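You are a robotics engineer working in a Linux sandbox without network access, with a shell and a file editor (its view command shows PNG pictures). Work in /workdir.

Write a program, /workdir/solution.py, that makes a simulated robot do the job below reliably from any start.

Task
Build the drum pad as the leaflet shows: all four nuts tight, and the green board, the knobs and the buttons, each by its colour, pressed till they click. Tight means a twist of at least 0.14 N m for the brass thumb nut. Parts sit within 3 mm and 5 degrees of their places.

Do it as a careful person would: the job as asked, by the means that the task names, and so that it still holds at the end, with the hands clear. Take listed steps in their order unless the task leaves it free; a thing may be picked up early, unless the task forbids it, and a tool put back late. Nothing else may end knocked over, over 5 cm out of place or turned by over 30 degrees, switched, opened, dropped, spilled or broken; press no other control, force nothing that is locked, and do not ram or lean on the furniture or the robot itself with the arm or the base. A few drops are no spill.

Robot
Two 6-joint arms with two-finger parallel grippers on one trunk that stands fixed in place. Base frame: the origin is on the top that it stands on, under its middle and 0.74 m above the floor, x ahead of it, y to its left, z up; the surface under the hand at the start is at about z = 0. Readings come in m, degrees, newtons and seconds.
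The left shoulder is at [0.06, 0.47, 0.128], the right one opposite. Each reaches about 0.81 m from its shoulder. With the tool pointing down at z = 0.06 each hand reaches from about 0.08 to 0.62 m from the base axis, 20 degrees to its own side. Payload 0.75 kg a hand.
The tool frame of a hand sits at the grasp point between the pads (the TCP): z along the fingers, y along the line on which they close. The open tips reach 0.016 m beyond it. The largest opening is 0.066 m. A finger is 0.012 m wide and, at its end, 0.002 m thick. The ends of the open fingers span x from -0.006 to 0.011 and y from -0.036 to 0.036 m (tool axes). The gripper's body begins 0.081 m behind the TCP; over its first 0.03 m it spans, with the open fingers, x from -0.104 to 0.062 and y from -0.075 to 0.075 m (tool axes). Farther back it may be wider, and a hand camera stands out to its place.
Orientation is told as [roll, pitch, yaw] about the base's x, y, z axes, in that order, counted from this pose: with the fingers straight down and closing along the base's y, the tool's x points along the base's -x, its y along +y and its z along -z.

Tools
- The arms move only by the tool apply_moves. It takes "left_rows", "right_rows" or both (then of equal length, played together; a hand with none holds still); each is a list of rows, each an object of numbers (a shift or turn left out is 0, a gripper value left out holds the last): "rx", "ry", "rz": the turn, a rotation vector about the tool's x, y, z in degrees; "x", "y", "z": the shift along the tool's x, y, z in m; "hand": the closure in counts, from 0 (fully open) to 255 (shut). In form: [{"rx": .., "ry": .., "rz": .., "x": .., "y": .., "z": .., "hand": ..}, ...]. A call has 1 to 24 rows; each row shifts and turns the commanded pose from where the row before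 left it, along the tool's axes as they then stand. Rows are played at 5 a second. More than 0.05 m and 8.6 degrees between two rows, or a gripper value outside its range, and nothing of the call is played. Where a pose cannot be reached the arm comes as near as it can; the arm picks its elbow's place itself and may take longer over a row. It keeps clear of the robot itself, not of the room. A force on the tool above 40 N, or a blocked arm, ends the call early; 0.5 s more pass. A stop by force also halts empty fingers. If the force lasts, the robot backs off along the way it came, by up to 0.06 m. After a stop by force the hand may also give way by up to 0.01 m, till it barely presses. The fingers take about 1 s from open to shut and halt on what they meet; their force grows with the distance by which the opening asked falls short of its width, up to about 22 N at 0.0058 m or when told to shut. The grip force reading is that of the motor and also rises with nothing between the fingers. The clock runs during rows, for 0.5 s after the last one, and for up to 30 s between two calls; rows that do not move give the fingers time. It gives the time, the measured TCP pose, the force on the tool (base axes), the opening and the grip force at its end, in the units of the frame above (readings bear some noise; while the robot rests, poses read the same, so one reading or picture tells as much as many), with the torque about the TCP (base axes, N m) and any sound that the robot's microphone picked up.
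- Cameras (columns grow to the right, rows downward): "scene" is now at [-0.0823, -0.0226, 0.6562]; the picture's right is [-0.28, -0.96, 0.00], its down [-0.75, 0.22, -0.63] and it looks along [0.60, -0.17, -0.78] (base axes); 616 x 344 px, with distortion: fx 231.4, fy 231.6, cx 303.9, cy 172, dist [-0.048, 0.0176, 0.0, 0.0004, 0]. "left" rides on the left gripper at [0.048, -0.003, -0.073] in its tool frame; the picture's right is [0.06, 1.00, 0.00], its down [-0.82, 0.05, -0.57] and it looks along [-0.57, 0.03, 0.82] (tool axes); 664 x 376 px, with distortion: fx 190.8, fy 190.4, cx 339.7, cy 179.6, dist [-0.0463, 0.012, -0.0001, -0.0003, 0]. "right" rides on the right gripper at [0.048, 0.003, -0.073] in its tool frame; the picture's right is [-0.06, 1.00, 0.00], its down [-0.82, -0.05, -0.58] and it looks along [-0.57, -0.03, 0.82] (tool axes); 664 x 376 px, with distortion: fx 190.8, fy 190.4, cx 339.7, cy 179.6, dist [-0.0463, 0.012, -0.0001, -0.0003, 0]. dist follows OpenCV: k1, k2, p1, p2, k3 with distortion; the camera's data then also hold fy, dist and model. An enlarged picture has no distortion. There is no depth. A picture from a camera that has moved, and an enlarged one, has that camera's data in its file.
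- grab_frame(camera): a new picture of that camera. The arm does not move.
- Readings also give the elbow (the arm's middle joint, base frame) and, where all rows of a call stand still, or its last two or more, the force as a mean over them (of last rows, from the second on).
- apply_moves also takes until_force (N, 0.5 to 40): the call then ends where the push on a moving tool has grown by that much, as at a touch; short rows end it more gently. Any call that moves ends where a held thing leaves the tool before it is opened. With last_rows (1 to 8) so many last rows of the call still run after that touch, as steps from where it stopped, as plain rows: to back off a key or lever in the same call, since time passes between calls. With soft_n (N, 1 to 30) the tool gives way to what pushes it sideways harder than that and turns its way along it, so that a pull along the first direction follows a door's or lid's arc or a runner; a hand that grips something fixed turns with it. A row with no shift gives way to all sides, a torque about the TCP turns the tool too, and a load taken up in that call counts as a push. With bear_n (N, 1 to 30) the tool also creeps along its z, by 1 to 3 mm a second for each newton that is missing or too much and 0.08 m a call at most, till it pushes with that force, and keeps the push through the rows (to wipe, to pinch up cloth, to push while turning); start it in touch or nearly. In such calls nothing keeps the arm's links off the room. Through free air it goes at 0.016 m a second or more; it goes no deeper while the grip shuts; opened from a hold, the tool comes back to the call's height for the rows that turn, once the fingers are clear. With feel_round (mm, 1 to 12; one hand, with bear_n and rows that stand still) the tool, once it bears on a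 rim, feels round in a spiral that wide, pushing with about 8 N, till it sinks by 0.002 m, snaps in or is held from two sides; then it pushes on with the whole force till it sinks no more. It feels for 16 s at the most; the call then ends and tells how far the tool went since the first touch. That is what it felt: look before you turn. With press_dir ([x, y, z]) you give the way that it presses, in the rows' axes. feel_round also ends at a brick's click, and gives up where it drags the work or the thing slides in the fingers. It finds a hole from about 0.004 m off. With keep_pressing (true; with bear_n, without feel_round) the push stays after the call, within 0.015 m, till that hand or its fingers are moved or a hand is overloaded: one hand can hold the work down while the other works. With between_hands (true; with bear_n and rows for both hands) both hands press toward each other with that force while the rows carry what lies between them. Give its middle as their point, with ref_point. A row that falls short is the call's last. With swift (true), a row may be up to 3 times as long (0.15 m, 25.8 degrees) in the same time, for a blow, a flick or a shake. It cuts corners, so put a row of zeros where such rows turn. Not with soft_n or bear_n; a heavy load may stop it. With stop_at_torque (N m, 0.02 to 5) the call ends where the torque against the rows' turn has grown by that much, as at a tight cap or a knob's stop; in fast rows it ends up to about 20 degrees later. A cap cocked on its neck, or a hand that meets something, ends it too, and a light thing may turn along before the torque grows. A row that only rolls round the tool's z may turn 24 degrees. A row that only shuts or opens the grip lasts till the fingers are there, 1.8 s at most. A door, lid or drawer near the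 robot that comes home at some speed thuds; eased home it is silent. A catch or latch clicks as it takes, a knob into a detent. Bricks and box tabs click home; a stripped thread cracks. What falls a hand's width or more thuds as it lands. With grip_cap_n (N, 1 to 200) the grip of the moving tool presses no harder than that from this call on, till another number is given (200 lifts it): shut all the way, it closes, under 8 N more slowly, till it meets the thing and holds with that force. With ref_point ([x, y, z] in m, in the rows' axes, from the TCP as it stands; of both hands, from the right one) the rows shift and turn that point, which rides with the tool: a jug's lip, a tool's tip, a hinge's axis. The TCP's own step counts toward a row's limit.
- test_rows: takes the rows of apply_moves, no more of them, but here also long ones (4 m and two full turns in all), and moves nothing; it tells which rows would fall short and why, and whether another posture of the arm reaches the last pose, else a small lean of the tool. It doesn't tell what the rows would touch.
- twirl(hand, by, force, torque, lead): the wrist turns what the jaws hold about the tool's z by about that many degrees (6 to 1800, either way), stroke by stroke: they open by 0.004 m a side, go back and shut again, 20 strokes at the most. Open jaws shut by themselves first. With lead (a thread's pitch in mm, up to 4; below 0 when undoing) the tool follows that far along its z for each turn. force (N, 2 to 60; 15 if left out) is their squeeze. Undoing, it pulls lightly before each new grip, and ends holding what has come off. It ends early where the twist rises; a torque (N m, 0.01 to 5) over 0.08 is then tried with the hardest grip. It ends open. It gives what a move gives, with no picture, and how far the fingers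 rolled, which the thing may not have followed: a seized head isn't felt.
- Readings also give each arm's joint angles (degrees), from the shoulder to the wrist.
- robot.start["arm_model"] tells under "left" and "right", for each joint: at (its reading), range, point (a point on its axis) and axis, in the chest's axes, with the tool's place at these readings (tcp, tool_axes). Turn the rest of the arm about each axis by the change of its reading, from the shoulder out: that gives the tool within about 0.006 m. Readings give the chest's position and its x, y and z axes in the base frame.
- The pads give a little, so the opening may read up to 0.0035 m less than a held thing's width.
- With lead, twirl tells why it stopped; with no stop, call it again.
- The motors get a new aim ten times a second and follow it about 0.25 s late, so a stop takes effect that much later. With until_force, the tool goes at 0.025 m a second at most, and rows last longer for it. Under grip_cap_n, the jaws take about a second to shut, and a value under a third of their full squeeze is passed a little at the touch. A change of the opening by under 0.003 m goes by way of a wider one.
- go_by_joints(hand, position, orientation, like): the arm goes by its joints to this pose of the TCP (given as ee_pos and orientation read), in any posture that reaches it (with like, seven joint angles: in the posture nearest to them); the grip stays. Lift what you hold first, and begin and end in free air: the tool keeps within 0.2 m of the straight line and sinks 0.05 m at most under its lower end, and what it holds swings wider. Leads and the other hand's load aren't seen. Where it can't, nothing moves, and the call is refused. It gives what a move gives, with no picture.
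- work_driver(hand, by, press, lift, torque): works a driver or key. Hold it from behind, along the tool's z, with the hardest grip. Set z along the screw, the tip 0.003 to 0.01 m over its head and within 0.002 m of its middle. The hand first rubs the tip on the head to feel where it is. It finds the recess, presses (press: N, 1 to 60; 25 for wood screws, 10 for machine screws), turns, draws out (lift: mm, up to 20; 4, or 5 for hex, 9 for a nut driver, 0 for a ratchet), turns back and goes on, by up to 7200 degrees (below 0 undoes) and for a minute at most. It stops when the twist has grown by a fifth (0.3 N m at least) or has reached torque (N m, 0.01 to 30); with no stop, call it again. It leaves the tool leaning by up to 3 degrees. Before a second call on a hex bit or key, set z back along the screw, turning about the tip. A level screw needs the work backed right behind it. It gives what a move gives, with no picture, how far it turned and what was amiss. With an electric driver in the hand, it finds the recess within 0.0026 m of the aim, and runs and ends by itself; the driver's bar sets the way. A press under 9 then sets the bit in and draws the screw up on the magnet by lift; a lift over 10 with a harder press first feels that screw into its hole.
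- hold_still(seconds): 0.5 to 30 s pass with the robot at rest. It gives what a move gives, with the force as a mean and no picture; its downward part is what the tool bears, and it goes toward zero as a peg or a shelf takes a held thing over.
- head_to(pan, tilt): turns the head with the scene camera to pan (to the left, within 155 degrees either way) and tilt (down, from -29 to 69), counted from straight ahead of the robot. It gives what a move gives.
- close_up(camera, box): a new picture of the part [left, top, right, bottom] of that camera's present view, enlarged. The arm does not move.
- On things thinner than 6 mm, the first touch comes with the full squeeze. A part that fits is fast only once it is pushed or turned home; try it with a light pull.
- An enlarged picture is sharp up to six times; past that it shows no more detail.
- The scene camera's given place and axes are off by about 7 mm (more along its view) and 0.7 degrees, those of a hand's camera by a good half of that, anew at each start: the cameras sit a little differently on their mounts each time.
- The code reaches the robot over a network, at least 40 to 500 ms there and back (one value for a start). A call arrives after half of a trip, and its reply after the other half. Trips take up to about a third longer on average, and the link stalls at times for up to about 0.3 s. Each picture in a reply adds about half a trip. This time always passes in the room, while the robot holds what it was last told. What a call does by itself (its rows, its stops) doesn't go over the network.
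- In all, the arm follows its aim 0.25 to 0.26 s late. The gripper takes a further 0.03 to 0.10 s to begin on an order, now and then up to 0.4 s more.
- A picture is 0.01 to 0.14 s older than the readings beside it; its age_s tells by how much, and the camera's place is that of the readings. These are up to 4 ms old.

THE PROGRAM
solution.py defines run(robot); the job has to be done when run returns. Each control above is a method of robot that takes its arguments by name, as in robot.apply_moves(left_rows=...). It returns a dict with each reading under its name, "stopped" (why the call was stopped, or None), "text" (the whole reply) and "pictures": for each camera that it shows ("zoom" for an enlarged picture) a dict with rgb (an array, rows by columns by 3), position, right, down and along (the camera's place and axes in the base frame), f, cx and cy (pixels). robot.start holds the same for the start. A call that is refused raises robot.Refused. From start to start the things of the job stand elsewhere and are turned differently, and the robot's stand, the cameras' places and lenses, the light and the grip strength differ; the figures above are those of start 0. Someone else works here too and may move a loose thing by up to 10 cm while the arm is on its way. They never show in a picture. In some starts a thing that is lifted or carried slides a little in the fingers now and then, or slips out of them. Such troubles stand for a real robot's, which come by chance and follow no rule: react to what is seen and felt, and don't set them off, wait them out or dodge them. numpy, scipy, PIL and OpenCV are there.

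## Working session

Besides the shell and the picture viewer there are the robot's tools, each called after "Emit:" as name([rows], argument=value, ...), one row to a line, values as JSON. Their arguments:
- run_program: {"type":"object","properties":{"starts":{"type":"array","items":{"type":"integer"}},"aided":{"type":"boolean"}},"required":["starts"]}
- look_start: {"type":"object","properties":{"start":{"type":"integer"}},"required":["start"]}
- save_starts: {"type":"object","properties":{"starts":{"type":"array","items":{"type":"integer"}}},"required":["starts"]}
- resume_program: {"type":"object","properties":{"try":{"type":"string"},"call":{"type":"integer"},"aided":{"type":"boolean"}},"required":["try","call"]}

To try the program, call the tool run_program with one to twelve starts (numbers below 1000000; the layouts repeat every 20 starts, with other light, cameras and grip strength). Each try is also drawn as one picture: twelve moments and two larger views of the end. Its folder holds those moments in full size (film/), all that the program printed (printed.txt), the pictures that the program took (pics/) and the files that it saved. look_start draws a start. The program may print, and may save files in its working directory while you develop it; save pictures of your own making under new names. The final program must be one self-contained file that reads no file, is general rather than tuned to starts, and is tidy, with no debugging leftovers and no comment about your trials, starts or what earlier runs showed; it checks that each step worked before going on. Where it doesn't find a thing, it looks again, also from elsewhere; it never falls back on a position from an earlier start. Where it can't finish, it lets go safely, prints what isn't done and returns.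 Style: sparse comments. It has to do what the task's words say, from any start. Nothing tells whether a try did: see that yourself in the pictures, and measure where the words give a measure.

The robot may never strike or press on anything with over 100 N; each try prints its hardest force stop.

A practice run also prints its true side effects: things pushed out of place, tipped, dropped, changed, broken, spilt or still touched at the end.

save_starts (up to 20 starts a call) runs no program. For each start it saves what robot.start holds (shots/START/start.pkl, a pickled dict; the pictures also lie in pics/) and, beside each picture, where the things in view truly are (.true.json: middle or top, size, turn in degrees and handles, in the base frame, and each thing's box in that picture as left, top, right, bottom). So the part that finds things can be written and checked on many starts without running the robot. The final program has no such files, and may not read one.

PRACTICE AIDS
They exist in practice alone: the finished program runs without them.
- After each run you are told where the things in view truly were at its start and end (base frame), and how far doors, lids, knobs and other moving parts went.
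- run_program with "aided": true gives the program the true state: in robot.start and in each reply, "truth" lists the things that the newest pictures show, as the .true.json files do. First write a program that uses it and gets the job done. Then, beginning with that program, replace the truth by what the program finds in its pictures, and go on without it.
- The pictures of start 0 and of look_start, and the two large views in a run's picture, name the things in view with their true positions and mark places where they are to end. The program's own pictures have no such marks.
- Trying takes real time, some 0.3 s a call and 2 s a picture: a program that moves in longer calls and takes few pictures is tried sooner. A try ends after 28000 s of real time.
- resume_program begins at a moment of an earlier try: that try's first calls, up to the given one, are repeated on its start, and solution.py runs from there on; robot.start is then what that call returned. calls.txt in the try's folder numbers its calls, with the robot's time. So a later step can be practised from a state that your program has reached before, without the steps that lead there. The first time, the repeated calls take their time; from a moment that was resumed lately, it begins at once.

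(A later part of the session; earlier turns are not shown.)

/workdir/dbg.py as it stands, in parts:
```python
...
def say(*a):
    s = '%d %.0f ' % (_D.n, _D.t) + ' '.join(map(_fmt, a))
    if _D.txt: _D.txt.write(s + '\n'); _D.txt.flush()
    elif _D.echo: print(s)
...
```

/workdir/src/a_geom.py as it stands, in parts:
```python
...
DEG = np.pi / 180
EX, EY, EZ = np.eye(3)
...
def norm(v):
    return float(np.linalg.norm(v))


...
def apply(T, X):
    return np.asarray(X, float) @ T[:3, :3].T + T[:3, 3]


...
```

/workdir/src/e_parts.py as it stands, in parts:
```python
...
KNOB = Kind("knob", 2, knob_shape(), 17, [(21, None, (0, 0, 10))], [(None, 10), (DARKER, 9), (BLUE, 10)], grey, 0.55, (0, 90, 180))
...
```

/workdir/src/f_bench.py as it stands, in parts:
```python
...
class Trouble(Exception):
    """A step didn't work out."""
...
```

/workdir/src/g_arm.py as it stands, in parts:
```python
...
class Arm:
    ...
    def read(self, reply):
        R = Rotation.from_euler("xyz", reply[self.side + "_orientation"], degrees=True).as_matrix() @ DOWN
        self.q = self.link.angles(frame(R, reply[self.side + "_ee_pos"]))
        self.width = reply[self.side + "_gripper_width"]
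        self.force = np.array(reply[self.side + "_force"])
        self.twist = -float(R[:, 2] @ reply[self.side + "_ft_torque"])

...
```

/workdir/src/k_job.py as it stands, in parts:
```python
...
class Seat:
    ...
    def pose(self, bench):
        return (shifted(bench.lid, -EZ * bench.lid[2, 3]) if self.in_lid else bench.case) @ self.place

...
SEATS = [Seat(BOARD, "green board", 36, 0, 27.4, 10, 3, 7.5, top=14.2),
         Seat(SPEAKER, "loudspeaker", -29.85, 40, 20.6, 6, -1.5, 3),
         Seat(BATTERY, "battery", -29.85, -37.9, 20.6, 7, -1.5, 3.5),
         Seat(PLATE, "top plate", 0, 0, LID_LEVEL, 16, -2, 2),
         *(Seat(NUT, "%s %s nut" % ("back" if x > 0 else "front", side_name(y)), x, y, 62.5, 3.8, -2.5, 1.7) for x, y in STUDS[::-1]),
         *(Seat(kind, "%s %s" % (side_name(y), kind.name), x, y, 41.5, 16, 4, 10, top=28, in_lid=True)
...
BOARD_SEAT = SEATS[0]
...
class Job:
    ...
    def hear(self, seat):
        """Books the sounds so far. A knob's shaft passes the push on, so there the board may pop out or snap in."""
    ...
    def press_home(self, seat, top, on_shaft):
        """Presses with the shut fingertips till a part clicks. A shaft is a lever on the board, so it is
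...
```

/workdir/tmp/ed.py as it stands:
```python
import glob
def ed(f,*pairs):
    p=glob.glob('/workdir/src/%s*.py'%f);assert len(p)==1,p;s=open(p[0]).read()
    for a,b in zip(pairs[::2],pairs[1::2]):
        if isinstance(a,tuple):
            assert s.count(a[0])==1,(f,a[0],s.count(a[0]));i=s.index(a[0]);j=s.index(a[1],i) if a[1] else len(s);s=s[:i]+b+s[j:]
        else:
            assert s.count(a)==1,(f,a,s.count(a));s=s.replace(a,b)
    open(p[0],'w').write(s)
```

```bash
cd /workdir; grep -c "STOPPED" runs/02[5-9]*/say.txt runs/030*/say.txt | grep -v ":0"; grep -h "STOPPED" runs/02[5-9]*/say.txt runs/030*/say.txt | cut -c1-200 | head -30; python3 - <<'E'
import glob,re,numpy as np
v=[]
for f in glob.glob('runs/02[5-9]*/say.txt')+glob.glob('runs/030*/say.txt'):
    L=open(f).read().split('\n')
    for l in L:
        m=re.match(r'\d+ \d+ (grip|way in|way down) .*\[([-\d. ]+)\]$',l)
        if m:
            q=[float(x) for x in m.group(2).split()]
            if len(q)==6 and q[4]<16: print(f[5:-8],l[:150])
E
```

```text
runs/025_start121/say.txt:3
runs/025_start123/say.txt:6
runs/025_start125/say.txt:3
runs/025_start129/say.txt:4
runs/025_start130/say.txt:4
runs/025_start132/say.txt:3
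runs/025_start133/say.txt:4
runs/025_start135/say.txt:4
runs/025_start136/say.txt:4
runs/025_start137/say.txt:7
runs/025_start138/say.txt:5
runs/025_start139/say.txt:3
runs/029_start162/say.txt:6
runs/029_start172/say.txt:3
runs/029_start173/say.txt:4
runs/029_start174/say.txt:4
runs/029_start175/say.txt:5
runs/029_start176/say.txt:4
runs/029_start177/say.txt:4
runs/029_start178/say.txt:5
runs/029_start179/say.txt:2
runs/029_start180/say.txt:6
runs/029_start181/say.txt:4
runs/029_start183/say.txt:3
runs/030_start174/say.txt:4
runs/030_start175/say.txt:4
runs/030_start177/say.txt:4
runs/030_start179/say.txt:3
runs/030_start184/say.txt:4
runs/030_start185/say.txt:4
runs/030_start186/say.txt:6
runs/030_start187/say.txt:3
runs/030_start188/say.txt:4
runs/030_start189/say.txt:4
runs/030_start190/say.txt:4
runs/030_start191/say.txt:2
259 341 STOPPED stopped in row 14 (left hand): the torque grew by the amount asked; the commanded pose is now the measured one stopped in row 14 (left hand): the torque grew by the amount asked; the c
376 499 STOPPED stopped in row 14 (left hand): the torque grew by the amount asked; the commanded pose is now the measured one stopped in row 14 (left hand): the torque grew by the amount asked; the c
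503 662 STOPPED stopped in row 14 (right hand): the torque grew by the amount asked; the commanded pose is now the measured one stopped in row 14 (right hand): the torque grew by the amount asked; the
44 60 STOPPED stopped in row 10 (right hand): the held thing left the tool; the commanded pose is now the measured one stopped in row 10 (right hand): the held thing left the tool; the commanded pose 
323 436 STOPPED stopped in row 14 (left hand): the torque grew by the amount asked; the commanded pose is now the measured one stopped in row 14 (left hand): the torque grew by the amount asked; the c
430 592 STOPPED stopped in row 14 (left hand): the torque grew by the amount asked; the commanded pose is now the measured one stopped in row 14 (left hand): the torque grew by the amount asked; the c
472 642 STOPPED stopped in row 1 (right hand): the held thing left the tool; the commanded pose is now the measured one stopped in row 1 (right hand): the held thing left the tool; the commanded pose 
558 770 STOPPED stopped in row 14 (right hand): the torque grew by the amount asked; the commanded pose is now the measured one stopped in row 14 (right hand): the torque grew by the amount asked; the
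668 924 STOPPED stopped in row 14 (right hand): the torque grew by the amount asked; the commanded pose is now the measured one stopped in row 14 (right hand): the torque grew by the amount asked; the
231 419 STOPPED stopped in row 14 (left hand): the torque grew by the amount asked; the commanded pose is now the measured one stopped in row 14 (left hand): the torque grew by the amount asked; the c
339 614 STOPPED stopped in row 14 (left hand): the torque grew by the amount asked; the commanded pose is now the measured one stopped in row 14 (left hand): the torque grew by the amount asked; the c
446 810 STOPPED stopped in row 14 (right hand): the torque grew by the amount asked; the commanded pose is now the measured one stopped in row 14 (right hand): the torque grew by the amount asked; the
231 322 STOPPED stopped in row 14 (left hand): the torque grew by the amount asked; the commanded pose is now the measured one stopped in row 14 (left hand): the torque grew by the amount asked; the c
324 460 STOPPED stopped in row 14 (left hand): the torque grew by the amount asked; the commanded pose is now the measured one stopped in row 14 (left hand): the torque grew by the amount asked; the c
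440 626 STOPPED stopped in row 14 (right hand): the torque grew by the amount asked; the commanded pose is now the measured one stopped in row 14 (right hand): the torque grew by the amount asked; the
554 793 STOPPED stopped in row 14 (right hand): the torque grew by the amount asked; the commanded pose is now the measured one stopped in row 14 (right hand): the torque grew by the amount asked; the
226 382 STOPPED stopped in row 14 (left hand): the torque grew by the amount asked; the commanded pose is now the measured one stopped in row 14 (left hand): the torque grew by the amount asked; the c
338 573 STOPPED stopped in row 14 (left hand): the torque grew by the amount asked; the commanded pose is now the measured one stopped in row 14 (left hand): the torque grew by the amount asked; the c
446 754 STOPPED stopped in row 13 (right hand): the torque grew by the amount asked; the commanded pose is now the measured one stopped in row 13 (right hand): the torque grew by the amount asked; the
545 926 STOPPED stopped in row 14 (right hand): the torque grew by the amount asked; the commanded pose is now the measured one stopped in row 14 (right hand): the torque grew by the amount asked; the
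306 458 STOPPED stopped in row 14 (left hand): the torque grew by the amount asked; the commanded pose is now the measured one stopped in row 14 (left hand): the torque grew by the amount asked; the c
405 615 STOPPED stopped in row 14 (left hand): the torque grew by the amount asked; the commanded pose is now the measured one stopped in row 14 (left hand): the torque grew by the amount asked; the c
503 771 STOPPED stopped in row 14 (right hand): the torque grew by the amount asked; the commanded pose is now the measured one stopped in row 14 (right hand): the torque grew by the amount asked; the
231 322 STOPPED stopped in row 14 (left hand): the torque grew by the amount asked; the commanded pose is now the measured one stopped in row 14 (left hand): the torque grew by the amount asked; the c
351 484 STOPPED stopped in row 14 (left hand): the torque grew by the amount asked; the commanded pose is now the measured one stopped in row 14 (left hand): the torque grew by the amount asked; the c
459 640 STOPPED stopped in row 14 (right hand): the torque grew by the amount asked; the commanded pose is now the measured one stopped in row 14 (right hand): the torque grew by the amount asked; the
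567 802 STOPPED stopped in row 14 (right hand): the torque grew by the amount asked; the commanded pose is now the measured one stopped in row 14 (right hand): the torque grew by the amount asked; the
201 360 STOPPED stopped in row 14 (left hand): the torque grew by the amount asked; the commanded pose is now the measured one stopped in row 14 (left hand): the torque grew by the amount asked; the c
302 536 STOPPED stopped in row 14 (left hand): the torque grew by the amount asked; the commanded pose is now the measured one stopped in row 14 (left hand): the torque grew by the amount asked; the c
404 715 STOPPED stopped in row 14 (right hand): the torque grew by the amount asked; the commanded pose is now the measured one stopped in row 14 (right hand): the torque grew by the amount asked; the
025_start137 709 1024 way down 2.33 45.00 0.20 [-136.8 -153.0 40.7] [61.1 10.2 135.0 0.4 -13.5 -2.3]
029_start175 1073 1521 way down 2.75 45.00 0.86 [-77.6 -213.9 29.4] [54.7 12.9 135.3 1.4 -11.8 2.0]
029_start175 1185 1664 way down 2.67 45.00 1.01 [-138.8 67.3 28.1] [-66.5 15.1 132.5 0.8 -11.1 -4.6]
025_start132 201 298 way in 0.27 [-40.3 25.5 122.3 25.3 -36.5 -12.8]
029_start172 186 300 way in 1.09 [-43.8 22.4 119.3 16.3 -21.4 -9.5]
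029_start177 300 491 way in 1.05 [-53.7 20.3 121.8 13.1 -20.7 -8.6]
029_start177 617 1008 way in 1.61 [40.7 30.7 104.8 -45.5 -23.2 33.6]
029_start183 450 645 way down 3.88 45.00 89.44 [-21.8 -274.4 33.1] [33.0 11.0 137.2 -0.1 -15.7 1.6]
029_start183 464 670 way in 0.79 [67.8 23.6 124.0 43.3 -42.5 -22.1]
029_start183 614 882 grip nut 11.65 ('right', 0, 40, np.float64(0.0), np.float64(3.0), 0.012) [59.2 14.8 125.5 -70.9 15.3 -117.6]
029_start183 900 1345 grip nut 16.34 ('right', 0, -55, np.float64(-0.0), np.float64(12.5), 0.012) [50.7 11.7 125.2 -7.0 5.7 9.8]
029_start162 736 1229 way down 3.10 45.00 78.63 [15.1 239.7 33.9] [-31.6 8.2 140.1 -0.8 -14.4 2.5]
025_start136 346 493 way in 1.09 [57.5 20.4 122.3 17.6 -20.9 -12.2]
025_start136 487 695 way in 1.81 [42.8 31.7 103.4 -7.9 -12.8 6.7]
029_start179 341 501 way in 0.49 [-61.9 18.9 124.1 -25.4 -28.0 14.6]
029_start176 390 693 way in 0.57 [52.5 21.0 123.5 -10.0 -24.8 6.5]
029_start176 516 922 way in 1.78 [42.6 31.8 103.1 -9.1 -12.6 7.5]
030_start187 293 452 way in 0.56 [-54.4 16.3 140.3 9.4 -45.1 -3.5]
030_start186 259 401 way in 0.58 [-59.5 12.2 140.6 -5.6 -38.5 6.6]
030_start186 914 1389 grip blue button 17.05 ('right', 0, -40, np.float64(0.0), np.float64(9.6), 0.012) [45.7 14.3 128.4 -0.1 -5.9 -27.6]
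030_start186 917 1394 grip blue button 15.94 ('right', 0, -40, np.float64(0.0), np.float64(9.6), 0.012) [45.8 14.3 128.4 1.7 -6.0 -29.2]
030_start186 931 1409 grip blue button 17.53 ('right', 0, -40, np.float64(0.0), np.float64(9.6), 0.012) [45.8 14.3 128.4 1.7 -6.0 -29.2]
030_start175 185 280 way in 1.51 [-35.4 23.3 117.4 42.4 -24.1 -32.7]
030_start179 332 491 way in 0.57 [-57.2 18.4 123.5 -1.8 -24.3 -1.1]
030_start177 328 538 way in 0.89 [-57.4 20.4 122.4 -7.6 -21.8 6.3]
030_start185 181 241 way down 2.94 45.00 89.76 [8.9 243.8 32.1] [-31.5 7.7 141.3 -1.4 -14.3 1.1]
030_start185 195 267 way in 2.32 [-39.8 20.9 116.7 40.2 -16.0 -31.9]
```

```bash
cd /workdir; grep "STOPPED None" runs/02[3-9]*/say.txt runs/030*/say.txt | cut -c1-220; cat src/j_wrench.py; n=$(grep -n "middle blue button 6" runs/030_start186/say.txt | cut -d: -f1); sed -n "$n,\$p" runs/030_start186/say.txt | grep -v "  at \|stops so far: 1, the hardest at 40 N$" | head -50 | cut -c1-170
```

```text
runs/025_start137/say.txt:509 746 STOPPED None right hand out of reach, approached as far as the arm can: row 6 (row 6: the arm would meet the robot's body; short by 0.007 m and 0.0 degrees)
runs/025_start137/say.txt:510 747 STOPPED None right hand out of reach, approached as far as the arm can: row 1 (row 1: the arm would meet the robot's body; short by 0.014 m and 0.0 degrees)
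runs/025_start137/say.txt:511 748 STOPPED None right hand out of reach, approached as far as the arm can: row 1 (row 1: the arm would meet the robot's body; short by 0.016 m and 0.0 degrees)
runs/029_start172/say.txt:901 1511 STOPPED None right hand out of reach, approached as far as the arm can: row 5 (row 5: the arm is stretched; short by 0.004 m and 0.0 degrees)
runs/029_start180/say.txt:1069 1537 STOPPED None right hand out of reach, approached as far as the arm can: row 3 (row 3: the arm can't take that pose from this posture; short by 0.009 m and 0.0 degrees)
runs/029_start180/say.txt:1074 1545 STOPPED None right hand out of reach, approached as far as the arm can: row 15 (row 15: joint 4, 6 at its end (1 is at the shoulder); short by 0.037 m and 7.0 degrees)
runs/030_start186/say.txt:918 1398 STOPPED None right hand out of reach, approached as far as the arm can: row 4 (row 4: the arm can't take that pose from this posture; short by 0.009 m and 1.0 degrees)
runs/030_start186/say.txt:922 1404 STOPPED None right hand out of reach, approached as far as the arm can: row 4 (row 4: the arm can't take that pose from this posture; short by 0.004 m and 1.0 degrees) | stops so far: 1


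# ---------------------------------------------------------------- turning a thumb nut

TIGHT, WRIST_DRAG, SWING, NUT_GAP = 0.14, 0.07, 158 * DEG, 0.031
NUT_SEATED = (LID_LEVEL + PLATE_THICK) * MM


class Wrench:
    """Runs a nut down its stud and tightens it. twists are those read in tugs, less the wrist's own drag."""

    def __init__(self, arm, nut):
        self.arm, self.nut = arm, nut
        self.twists, self.limit = [], 0.06

    @property
    def gap(self):
        return self.nut.pose[2, 3] - NUT_SEATED

    def hold_point(self):
        return self.nut.pose[:3, 3] * [1, 1, 0] + EZ * (NUT_SEATED + max(0, self.gap) + 0.0085)

    def headroom(self):
        """How far over the plate the open fingertips stay when the wrist rolls."""
        T = self.arm.pose
        return apply(T, 0.016 * EZ)[2] - 0.02 * norm(T[:2, 2]) - NUT_SEATED

    def pose(self, height):
        """The most upright pose in reach, wound back for a stroke."""
        for lean in np.arange(21) * DEG:
            T = self.arm.over(self.hold_point() + EZ * height, lean) @ frame(turn_z(-150 * DEG), -PAD[2] * EZ)
            if self.arm.solve(T)[2] > 20 * DEG:
                return T
        raise Trouble("the nut is out of reach")

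    def measure(self):
        nut = self.nut
        pic = self.arm.zoom(nut.middle, 0.028)
        seen = near_pose(pic, NUT, [nut.pose], spread(3, 0.5), slack=0.014)
        say("nut", seen.merit, seen.pose[:3, 3] / MM, seen.tilt / DEG, versus(seen, pic))  #dbg
        if seen.merit < 0.3:
            raise Trouble("the nut isn't on its stud")
        nut.pose = frame(None, seen.pose[:3, 3])

    def take(self, off_axis):
        arm = self.arm
        if norm(apply(inv(arm.pose), self.hold_point())[:2] * [0.6, 1]) > 0.007:
            raise Trouble("the hand has drifted off the nut")
        arm.settle(self.hold_point(), (off_axis, 0, PAD[2]), 0.7 * MM, 3)
        arm.set_opening(0)
        if abs(arm.width - 0.021) > 0.002:
            raise Trouble("the fingers missed the nut")
        arm.ease(0.6 * MM, self.gap > 4 * MM)

    def turn(self, angle, **options):
        arm = self.arm
        stopped = arm.roll(angle, **options)["stopped"]
        say("  turn", angle / DEG, "twist %.3f" % arm.twist, arm.width / MM, apply(inv(arm.pose), self.nut.middle) / MM, arm.q[5] / DEG, nut_truth(self.nut.middle * [1, 1, 0]))  #dbg
        return bool(stopped)

    def wind_back(self, to):
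        arm = self.arm
        arm.set_opening(NUT_GAP)
        if not arm.tracked:
            arm.regain_track()
        for _ in range(3):
            if self.headroom() < 1.7 * MM:
                arm.creep(arm.pose[:3, 3] + EZ * (3.2 * MM - self.headroom()))
        arm.roll(to - arm.q[5])
        self.measure()

    def stroke(self):
        """One swing of the wrist. Tells whether the twist has risen."""
        self.take(0.8 * MM)
        return self.turn(SWING - self.arm.q[5], stop_at_torque=self.limit + 0.06 * (self.gap > 2 * MM)) or self.arm.twist > 0.15

    def tug(self):
        """Turns till the fingers slip, and tells whether the nut resists. It is taken off-centre, as it walks across them."""
        self.take(3.5 * MM)
        for _ in range(4):
            self.turn(9 * DEG)
            self.twists.append(self.arm.twist - WRIST_DRAG)
        return max(self.twists[-4:]) > 0.07

    def tight(self, margin):
        return self.gap < 2 * MM and sum(twist > TIGHT + margin for twist in self.twists) >= 3

    def tighten(self):
        arm = self.arm
        arm.travel(self.pose(0.03), NUT_GAP + 0.004)
        arm.look()
        self.measure()
        arm.slide(self.pose(0.014), self.pose(0.002), pace=0.008, rest=2)
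        resists, tugs = False, 0
        for _ in range(24):
            if resists:
                resists = self.tug()
                tugs, self.limit = tugs + resists, self.limit + 0.02
            else:
                resists = self.stroke()
            self.wind_back(-60 * DEG if resists else -SWING)
            if tugs >= 2 and self.tight(0.04) or tugs >= 6:
                break
        arm.rise(0.03)
        say("twists", np.array(self.twists) * 100, self.gap / MM)  #dbg
        if not self.tight(0):
            raise Trouble("the nut isn't tight")
919 1400 ===== middle blue button 6
925 1409 case 0.85 [-0.0 0.0 0.0 0.0 -0.0 0.0] 0.96 [-1.5 -0.8 0.0 0.0 -0.0 -0.2]
931 1409 note
931 1409 grip blue button 17.53 ('right', 0, -40, np.float64(0.0), np.float64(9.6), 0.012) [45.8 14.3 128.4 1.7 -6.0 -29.2]
933 1418 look right 1.63 0.56 85.27 [-1.0 1.0 0.1 -0.0 0.1 0.0] True
934 1418 note
934 1418 examine blue button 0.61 [-7.4 -215.7 23.7] 78.00 ERR[-0.4 -0.7 0.7] tilt 77/78 foot 0 True
934 1418 grip blue button 16.56 ('right', 0, -55, np.float64(0.0), np.float64(12.5), 0.012) [52.6 16.3 118.2 -28.5 20.1 8.5]
936 1423 look right 1.60 0.71 118.43 [-0.6 1.9 -0.1 -0.3 -0.1 -0.2] True
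937 1423 note
937 1423 examine blue button 0.65 [-7.9 -215.3 23.6] 77.97 ERR[-0.9 -0.3 0.6] tilt 77/78 foot 0 True
937 1423 grip blue button 20.64 ('right', 0, -55, np.float64(0.0), np.float64(12.5), 0.006) [52.6 16.3 118.2 -28.3 20.0 8.2]
939 1429   creep [1.5 0.3 -2.1] miss [1.3 0.3 -0.5]
940 1430   creep [-1.3 -0.3 0.5] miss [0.7 0.8 0.6]
941 1431 closed 27.70 [0.7 1.6 1.1 -0.9 0.4 -0.4]
943 1433 hold 0.45 0.50 [-0.8 0.1 0.0 -0.1 -0.3 -0.1] [4.0 0.0 12.5] 27.70 ERR[-1.1 0.2 0.2] tilt 78/78 foot 38
943 1433 way in 1.76 [82.5 50.6 67.2 -57.4 65.6 -73.4]
945 1438 look right 1.76 0.91 259.75 [1.2 -0.4 0.0 -0.0 -0.2 -0.0] True
946 1438 hold 0.52 0.58 [-0.7 -0.0 3.2 0.1 2.9 0.1] [2.9 0.0 14.4] 27.70 ERR[0.8 -0.5 -1.9] tilt 3/0 foot 74
948 1442   creep [-0.1 -1.5 -4.7] miss [0.1 -1.5 -1.4]
949 1444   creep [-0.1 1.5 1.4] miss [0.7 0.4 0.4]
950 1445   creep [-0.7 -0.4 -0.4] miss [-0.5 -1.1 -1.5]
951 1446   creep [0.5 1.1 1.5] miss [0.4 1.8 2.2]
952 1446 aimed [0.4 1.8 19.7 0.3 -0.4 -0.2] ERR[-0.4 0.1 0.2] tilt 0/3 foot 60
953 1448   creep [-0.4 -1.8 -7.1] miss [-0.0 -0.6 -0.3]
954 1450   creep [0.0 0.6 -4.0] miss [0.1 -0.1 0.0]
955 1451   creep [-0.1 0.1 -4.4] miss [0.3 0.4 0.5]
958 1454 seated 0.50 0.53 [-0.3 -0.1 -0.5 0.9 -0.4 0.2] ERR[-0.1 0.1 -2.0] tilt 0/0 foot 43
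958 1454 ===== placed middle blue button
960 1459 look right 1.54 0.91 136.75 [0.0 -0.4 -0.2 0.0 -0.0 -0.1] True
962 1463   press 1.00 [0.5 -0.2 3.5] [-1.8 -4.9 -0.5]
963 1464   press 2.29 [0.8 -0.1 0.8] [2.8 6.4 2.8]
964 1466 ===== right red button 0
964 1466 grip red button 1.03 ('right', 0, 15, np.float64(0.0), np.float64(0.0), 0.012) [59.6 10.2 120.5 3.9 32.1 -1.1]
966 1468 look right 1.56 0.55 120.70 [0.1 0.3 0.6 -0.2 0.0 0.1] True
967 1468 note
967 1468 examine red button 0.64 [-111.5 -219.9 23.1] 0.33 ERR[-0.5 0.1 0.1] tilt 0/0 foot 9 True
967 1468 grip red button 0.07 ('right', 0, 15, np.float64(0.0), np.float64(0.0), 0.012) [59.2 10.0 120.3 5.3 32.4 -2.6]
969 1474   creep [-0.9 -0.2 -2.5] miss [0.8 -0.8 -0.6]
970 1475   creep [-0.8 0.8 0.6] miss [0.1 0.7 -0.4]
971 1476 closed 27.70 [0.4 1.3 -0.1 -0.3 -0.0 -0.2]
973 1478 hold 0.53 0.56 [0.0 -0.2 -0.7 0.2 -0.5 -0.0] [4.5 -0.1 10.8] 27.70 ERR[-0.9 -0.4 0.8] tilt 0/0 foot 49
973 1478 way in 0.03 [64.2 38.3 70.2 -0.4 56.3 19.8]
975 1481 look right 1.54 0.87 154.48 [0.2 -0.2 -0.1 0.1 -0.0 0.0] True
976 1481 hold 0.47 0.48 [0.6 0.1 -0.9 -0.1 0.2 0.0] [4.7 -0.0 10.5] 27.70 ERR[-1.0 -0.4 0.2] tilt 0/1 foot 73
978 1485   creep [-0.1 -0.4 -1.9] miss [0.3 -0.0 0.5]
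979 1485 aimed [0.3 -0.0 18.0 -0.1 0.2 0.4] ERR[-0.2 0.4 -0.5] tilt 0/1 foot 60
980 1487   creep [-0.3 0.0 -5.3] miss [0.1 -0.1 2.2]
981 1488   creep [-0.1 0.1 -6.5] miss [0.2 -0.1 0.6]
982 1490   creep [-0.2 0.1 -4.9] miss [-0.4 -0.0 0.8]
```

```bash
cd /workdir; cp -r src tmp/src_030; cd tmp; python3 - <<'E'
from ed import ed
ed('k_job',
"self.clicked.add(BOARD_SEAT if seat.kind is KNOB and seat in self.clicked else seat)",
"self.clicked.add(BOARD_SEAT if seat.kind is KNOB and BOARD_SEAT not in self.clicked else seat)",
"""        self.hear(seat)
        if seat not in self.clicked:
            raise Trouble("the %s didn't click" % seat.label)

    def screw""","""        self.hear(seat)

    def screw""",
"""        if seat.snaps and seat not in self.clicked:
            self.press_home(seat, apply(seat.pose(self.bench), EZ * seat.top), seat.kind is KNOB)
""","""        if seat.snaps and {seat, BOARD_SEAT} - self.clicked:
            self.press_home(seat, apply(seat.pose(self.bench), EZ * seat.top), seat.kind is KNOB)
            if seat not in self.clicked or seat is SEATS[-1] and BOARD_SEAT not in self.clicked:
                raise Trouble("no click was heard")
""")
ed('j_plan',"if leeway < 1 or norm(q - above) > 40 * DEG:","if leeway < 1 or abs(q[4]) < 9 * DEG or norm(q - above) > 40 * DEG:")
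E
cd ..; cat exp/dropA.py; cat build.py; cat dbg.py | head -120; python3 build.py && python3 tmp/mock.py 009_start18 | tail -3
```

```text
_rng=np.random.default_rng(int(_os.getcwd().split('start')[-1].split('_')[0]))
_drops={}
_follow=Arm.follow
def _dropping(self,path,width=None,rest=1):
    part=self.held
    if part is not None and _drops.get(part.kind,0)<DROP_MOST.get(part.kind,0) and part.middle[2]>0.0:
        far=norm(self.true(path[-1])[:2,3]-self.pose[:2,3])>0.05
        if _rng.random()<(DROP_P if far else DROP_P/5):
            _drops[part.kind]=_drops.get(part.kind,0)+1
            _follow(self,path[:1+_rng.integers(len(path))],None,0)
            say('DROP',part.kind.name,part.middle/MM)
            self.set_opening(min(self.width+0.006,WIDEST));self.set_opening(0)
            if self.width<0.008: raise Trouble('dropped')
            return _follow(self,path[-1:],None,rest) if not far else self.travel(self.true(path[-1]))
    return _follow(self,path,width,rest)
Arm.follow=_dropping
DROP_P=0.7;DROP_MOST={BOARD:2,SPEAKER:2,BATTERY:2,PLATE:2}
"""python3 build.py [final | experiment.py]"""
import glob,sys,re
src=''.join(open(f).read() for f in sorted(glob.glob('/workdir/src/*.py')))
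mode=sys.argv[1] if len(sys.argv)>1 else ''
if mode=='final':
    src=''.join(l for l in src.splitlines(True) if not l.rstrip().endswith('#dbg'))
else:
    src+='\n'+open('/workdir/dbg.py').read()+'\n'+(open(mode).read() if mode else '')
    src+='\n_run=run\ndef run(robot):\n    t0=_tm.time()\n    try:_run(Spy(robot))\n    finally:print("sim %.0f real %.0f cpu %.0f calls %d"%(_D.t,_tm.time()-t0,_tm.process_time(),_D.n))\n'
compile(src,'solution.py','exec');open('/workdir/solution.py','w').write(src);print(len(src.splitlines()),'lines')
import pickle as _pk, time as _tm, os as _os
np.set_printoptions(precision=2, suppress=True, linewidth=200)
U6 = np.r_[[MM] * 3, [DEG] * 3]
class _D: c = None; back = None; t = 0.0; n = 0; truth = {}; log = None; txt = None; robot = None; echo = False
def _fmt(v):
    if isinstance(v, (float, np.floating)): return '%.2f' % v
    if isinstance(v, np.ndarray): return '[' + ' '.join('%.1f' % x for x in v.ravel()) + ']'
    return str(v)
def say(*a):
    s = '%d %.0f ' % (_D.n, _D.t) + ' '.join(map(_fmt, a))
    if _D.txt: _D.txt.write(s + '\n'); _D.txt.flush()
    elif _D.echo: print(s)
def note(*a):
    if _D.log: _pk.dump((_D.n,) + a, _D.log); _D.log.flush()
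def extra(r):
    return ' | '.join(l for l in r['text'].splitlines() if not l.startswith(('t:', 'left_', 'right_', 'chest', 'head pan')) and 'joints allow' not in l)
def note_picture(pic, arm=None, found=None):
    pic.n = _D.n
    note('pic', dict(cam=pic.cam, side=arm and arm.side, q=arm and arm.q, mount=arm and arm.mount, width=arm and arm.width,
                     hidden=None if pic.hidden is None else cv2.imencode('.png', pic.hidden.astype(np.uint8))[1],
                     found=found and (found.pose, found.info, found.share, found.count), error=arm and arm.error, base=arm and arm.bench.base))
def note_move(arm, reply): note('move', dict(side=arm.side, command=arm.command, q=arm.q, tracked=arm.tracked, force=arm.force, pose=arm.pose))
def note_follow(arm, last): note('follow', dict(side=arm.side, goal=last, way=arm.way, qc=arm.link.angles(arm.command), q=arm.q, tracked=arm.tracked, held=arm.held and arm.held.kind.name))
class Spy:
    def __init__(s, robot):
        s._r, s.start, s.Refused = robot, robot.start, robot.Refused
        _D.log, _D.txt, _D.robot = open('log.pkl', 'wb'), open('say.txt', 'w'), s
        _D.truth = robot.start.get('truth')
        if robot.start.get('t', 1) > 0:
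            path = open('/workdir/tmp/resume%s' % _os.getcwd().split('start')[-1].split('_')[0]).read()
            _D.back = open(path, 'rb'); s.start, _D.n, _D.t = _pk.load(_D.back)
        note('start', s.start)
        pl = [t['centre'] for t in s.start.get('truth') or [] if t['name'] == 'top plate']
        if pl: _D.c = np.array([pl[0][0], pl[0][1] - .232, 0])
    def __getattr__(s, name):
        f = getattr(s._r, name)
        def g(**k):
            _D.n += 1
            r = f(**k)
            _D.t = r.get('t', _D.t)
            if r.get('truth'): _D.truth = r['truth']
            note('call', name, k, {a: b for a, b in r.items() if a != 'pictures'})
            if 't' in r and extra(r): say('   >', name, extra(r)[:400])
            return r
        return g

_NAMES = {'block battery': BATTERY, 'small loudspeaker': SPEAKER, 'top plate': PLATE, 'encoder board': BOARD, 'brass thumb nut': NUT, 'yellow arcade button': YELLOW_BUTTON,
          'green arcade button': GREEN_BUTTON, 'red arcade button': RED_BUTTON, 'blue arcade button': BLUE_BUTTON, 'encoder knob': KNOB}
def _near(kind, p):
    ts = [t for t in _D.truth or [] if _NAMES.get(t['name']) is kind]
    return min(ts, key=lambda t: norm(t['centre'] - _D.c - p)) if ts and _D.c is not None else None
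def versus(part, pic):
    note('part', dict(kind=part.kind.name, pose=part.pose, pic=pic.n))
    t = _near(part.kind, part.middle)
    return '' if t is None else 'ERR%s tilt %d/%d foot %.0f' % (_fmt((part.middle - t['centre'] + _D.c) / MM), part.tilt / DEG, t['tilt'], t['foot_top_z'][0] / MM)
def nut_truth(stud):
    t = _near(NUT, stud + EZ * .066)
    return '' if t is None else 'TRUE%s yaw %d tilt %d' % (_fmt((t['centre'] - _D.c) / MM), t['yaw'], t['tilt'])
def _table():
    g = {k: v for k, v in globals().items() if isinstance(v, (type, Kind))}
    g.update({'seat%d' % k: v for k, v in enumerate(SEATS)}); g['robot'] = _D.robot; g['refused'] = _D.robot.Refused
    return g
def checkpoint(job, label):
    say('=====', label)
    if not _D.log: return
    ids = {id(v): k for k, v in _table().items()}
    for part in job.bench.parts + job.bench.blanks + list(job.filled.values()): part.patch = part.rivals = None
    if job.head.whole: job.head.whole._lab = None
    class P(_pk.Pickler):
        def persistent_id(s, o): return ids.get(id(o))
    with open('check_%d.pkl' % _D.n, 'wb') as f:
        _pk.dump((_D.robot.start, _D.n, _D.t), f); P(f).dump(job)
    if _D.t > float(open("/workdir/tmp/cap").read()) or _os.path.exists('/workdir/tmp/until') and label.startswith(open('/workdir/tmp/until').read().strip()): raise _D.robot.Refused('until')
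def resumed(job, robot):
    if not _D.back: return job
    class U(_pk.Unpickler):
        def persistent_load(s, k): return _table()[k]
    old = U(_D.back).load()
    for new, was in zip([job, job.bench, job.head] + job.arms, [old, old.bench, old.head] + old.arms):
        for k, v in new.__dict__.items(): was.__dict__.setdefault(k, v)
    return old
def _guard(f):
    def g(*a, **k):
        try: return f(*a, **k)
        except (Trouble, _D.robot.Refused): raise
        except Exception:
            import traceback; say('CRASH', traceback.format_exc()); raise Trouble('crash')
    return g
Job.fill, Job.recover = _guard(Job.fill), _guard(Job.recover)
2302 lines
522 1014   creep [-0.0 -0.0 -3.0] miss [-0.0 -0.0 -0.0]
523 1015   press 1.16 [-0.1 -0.1 2.8] [0.0 0.0 0.0]
[] 1020.7000000000642 28.715298631
```

```bash
cd /workdir; sed -i 's/^DROP_P=.*/DROP_P=0.5;DROP_MOST={BOARD:1,SPEAKER:1,BATTERY:1,PLATE:1}/' exp/dropA.py; sed -i "/raise Trouble('dropped')/d" exp/dropA.py; echo 'back left nut' > tmp/until; python3 build.py exp/dropA.py
```

```text
2318 lines
```

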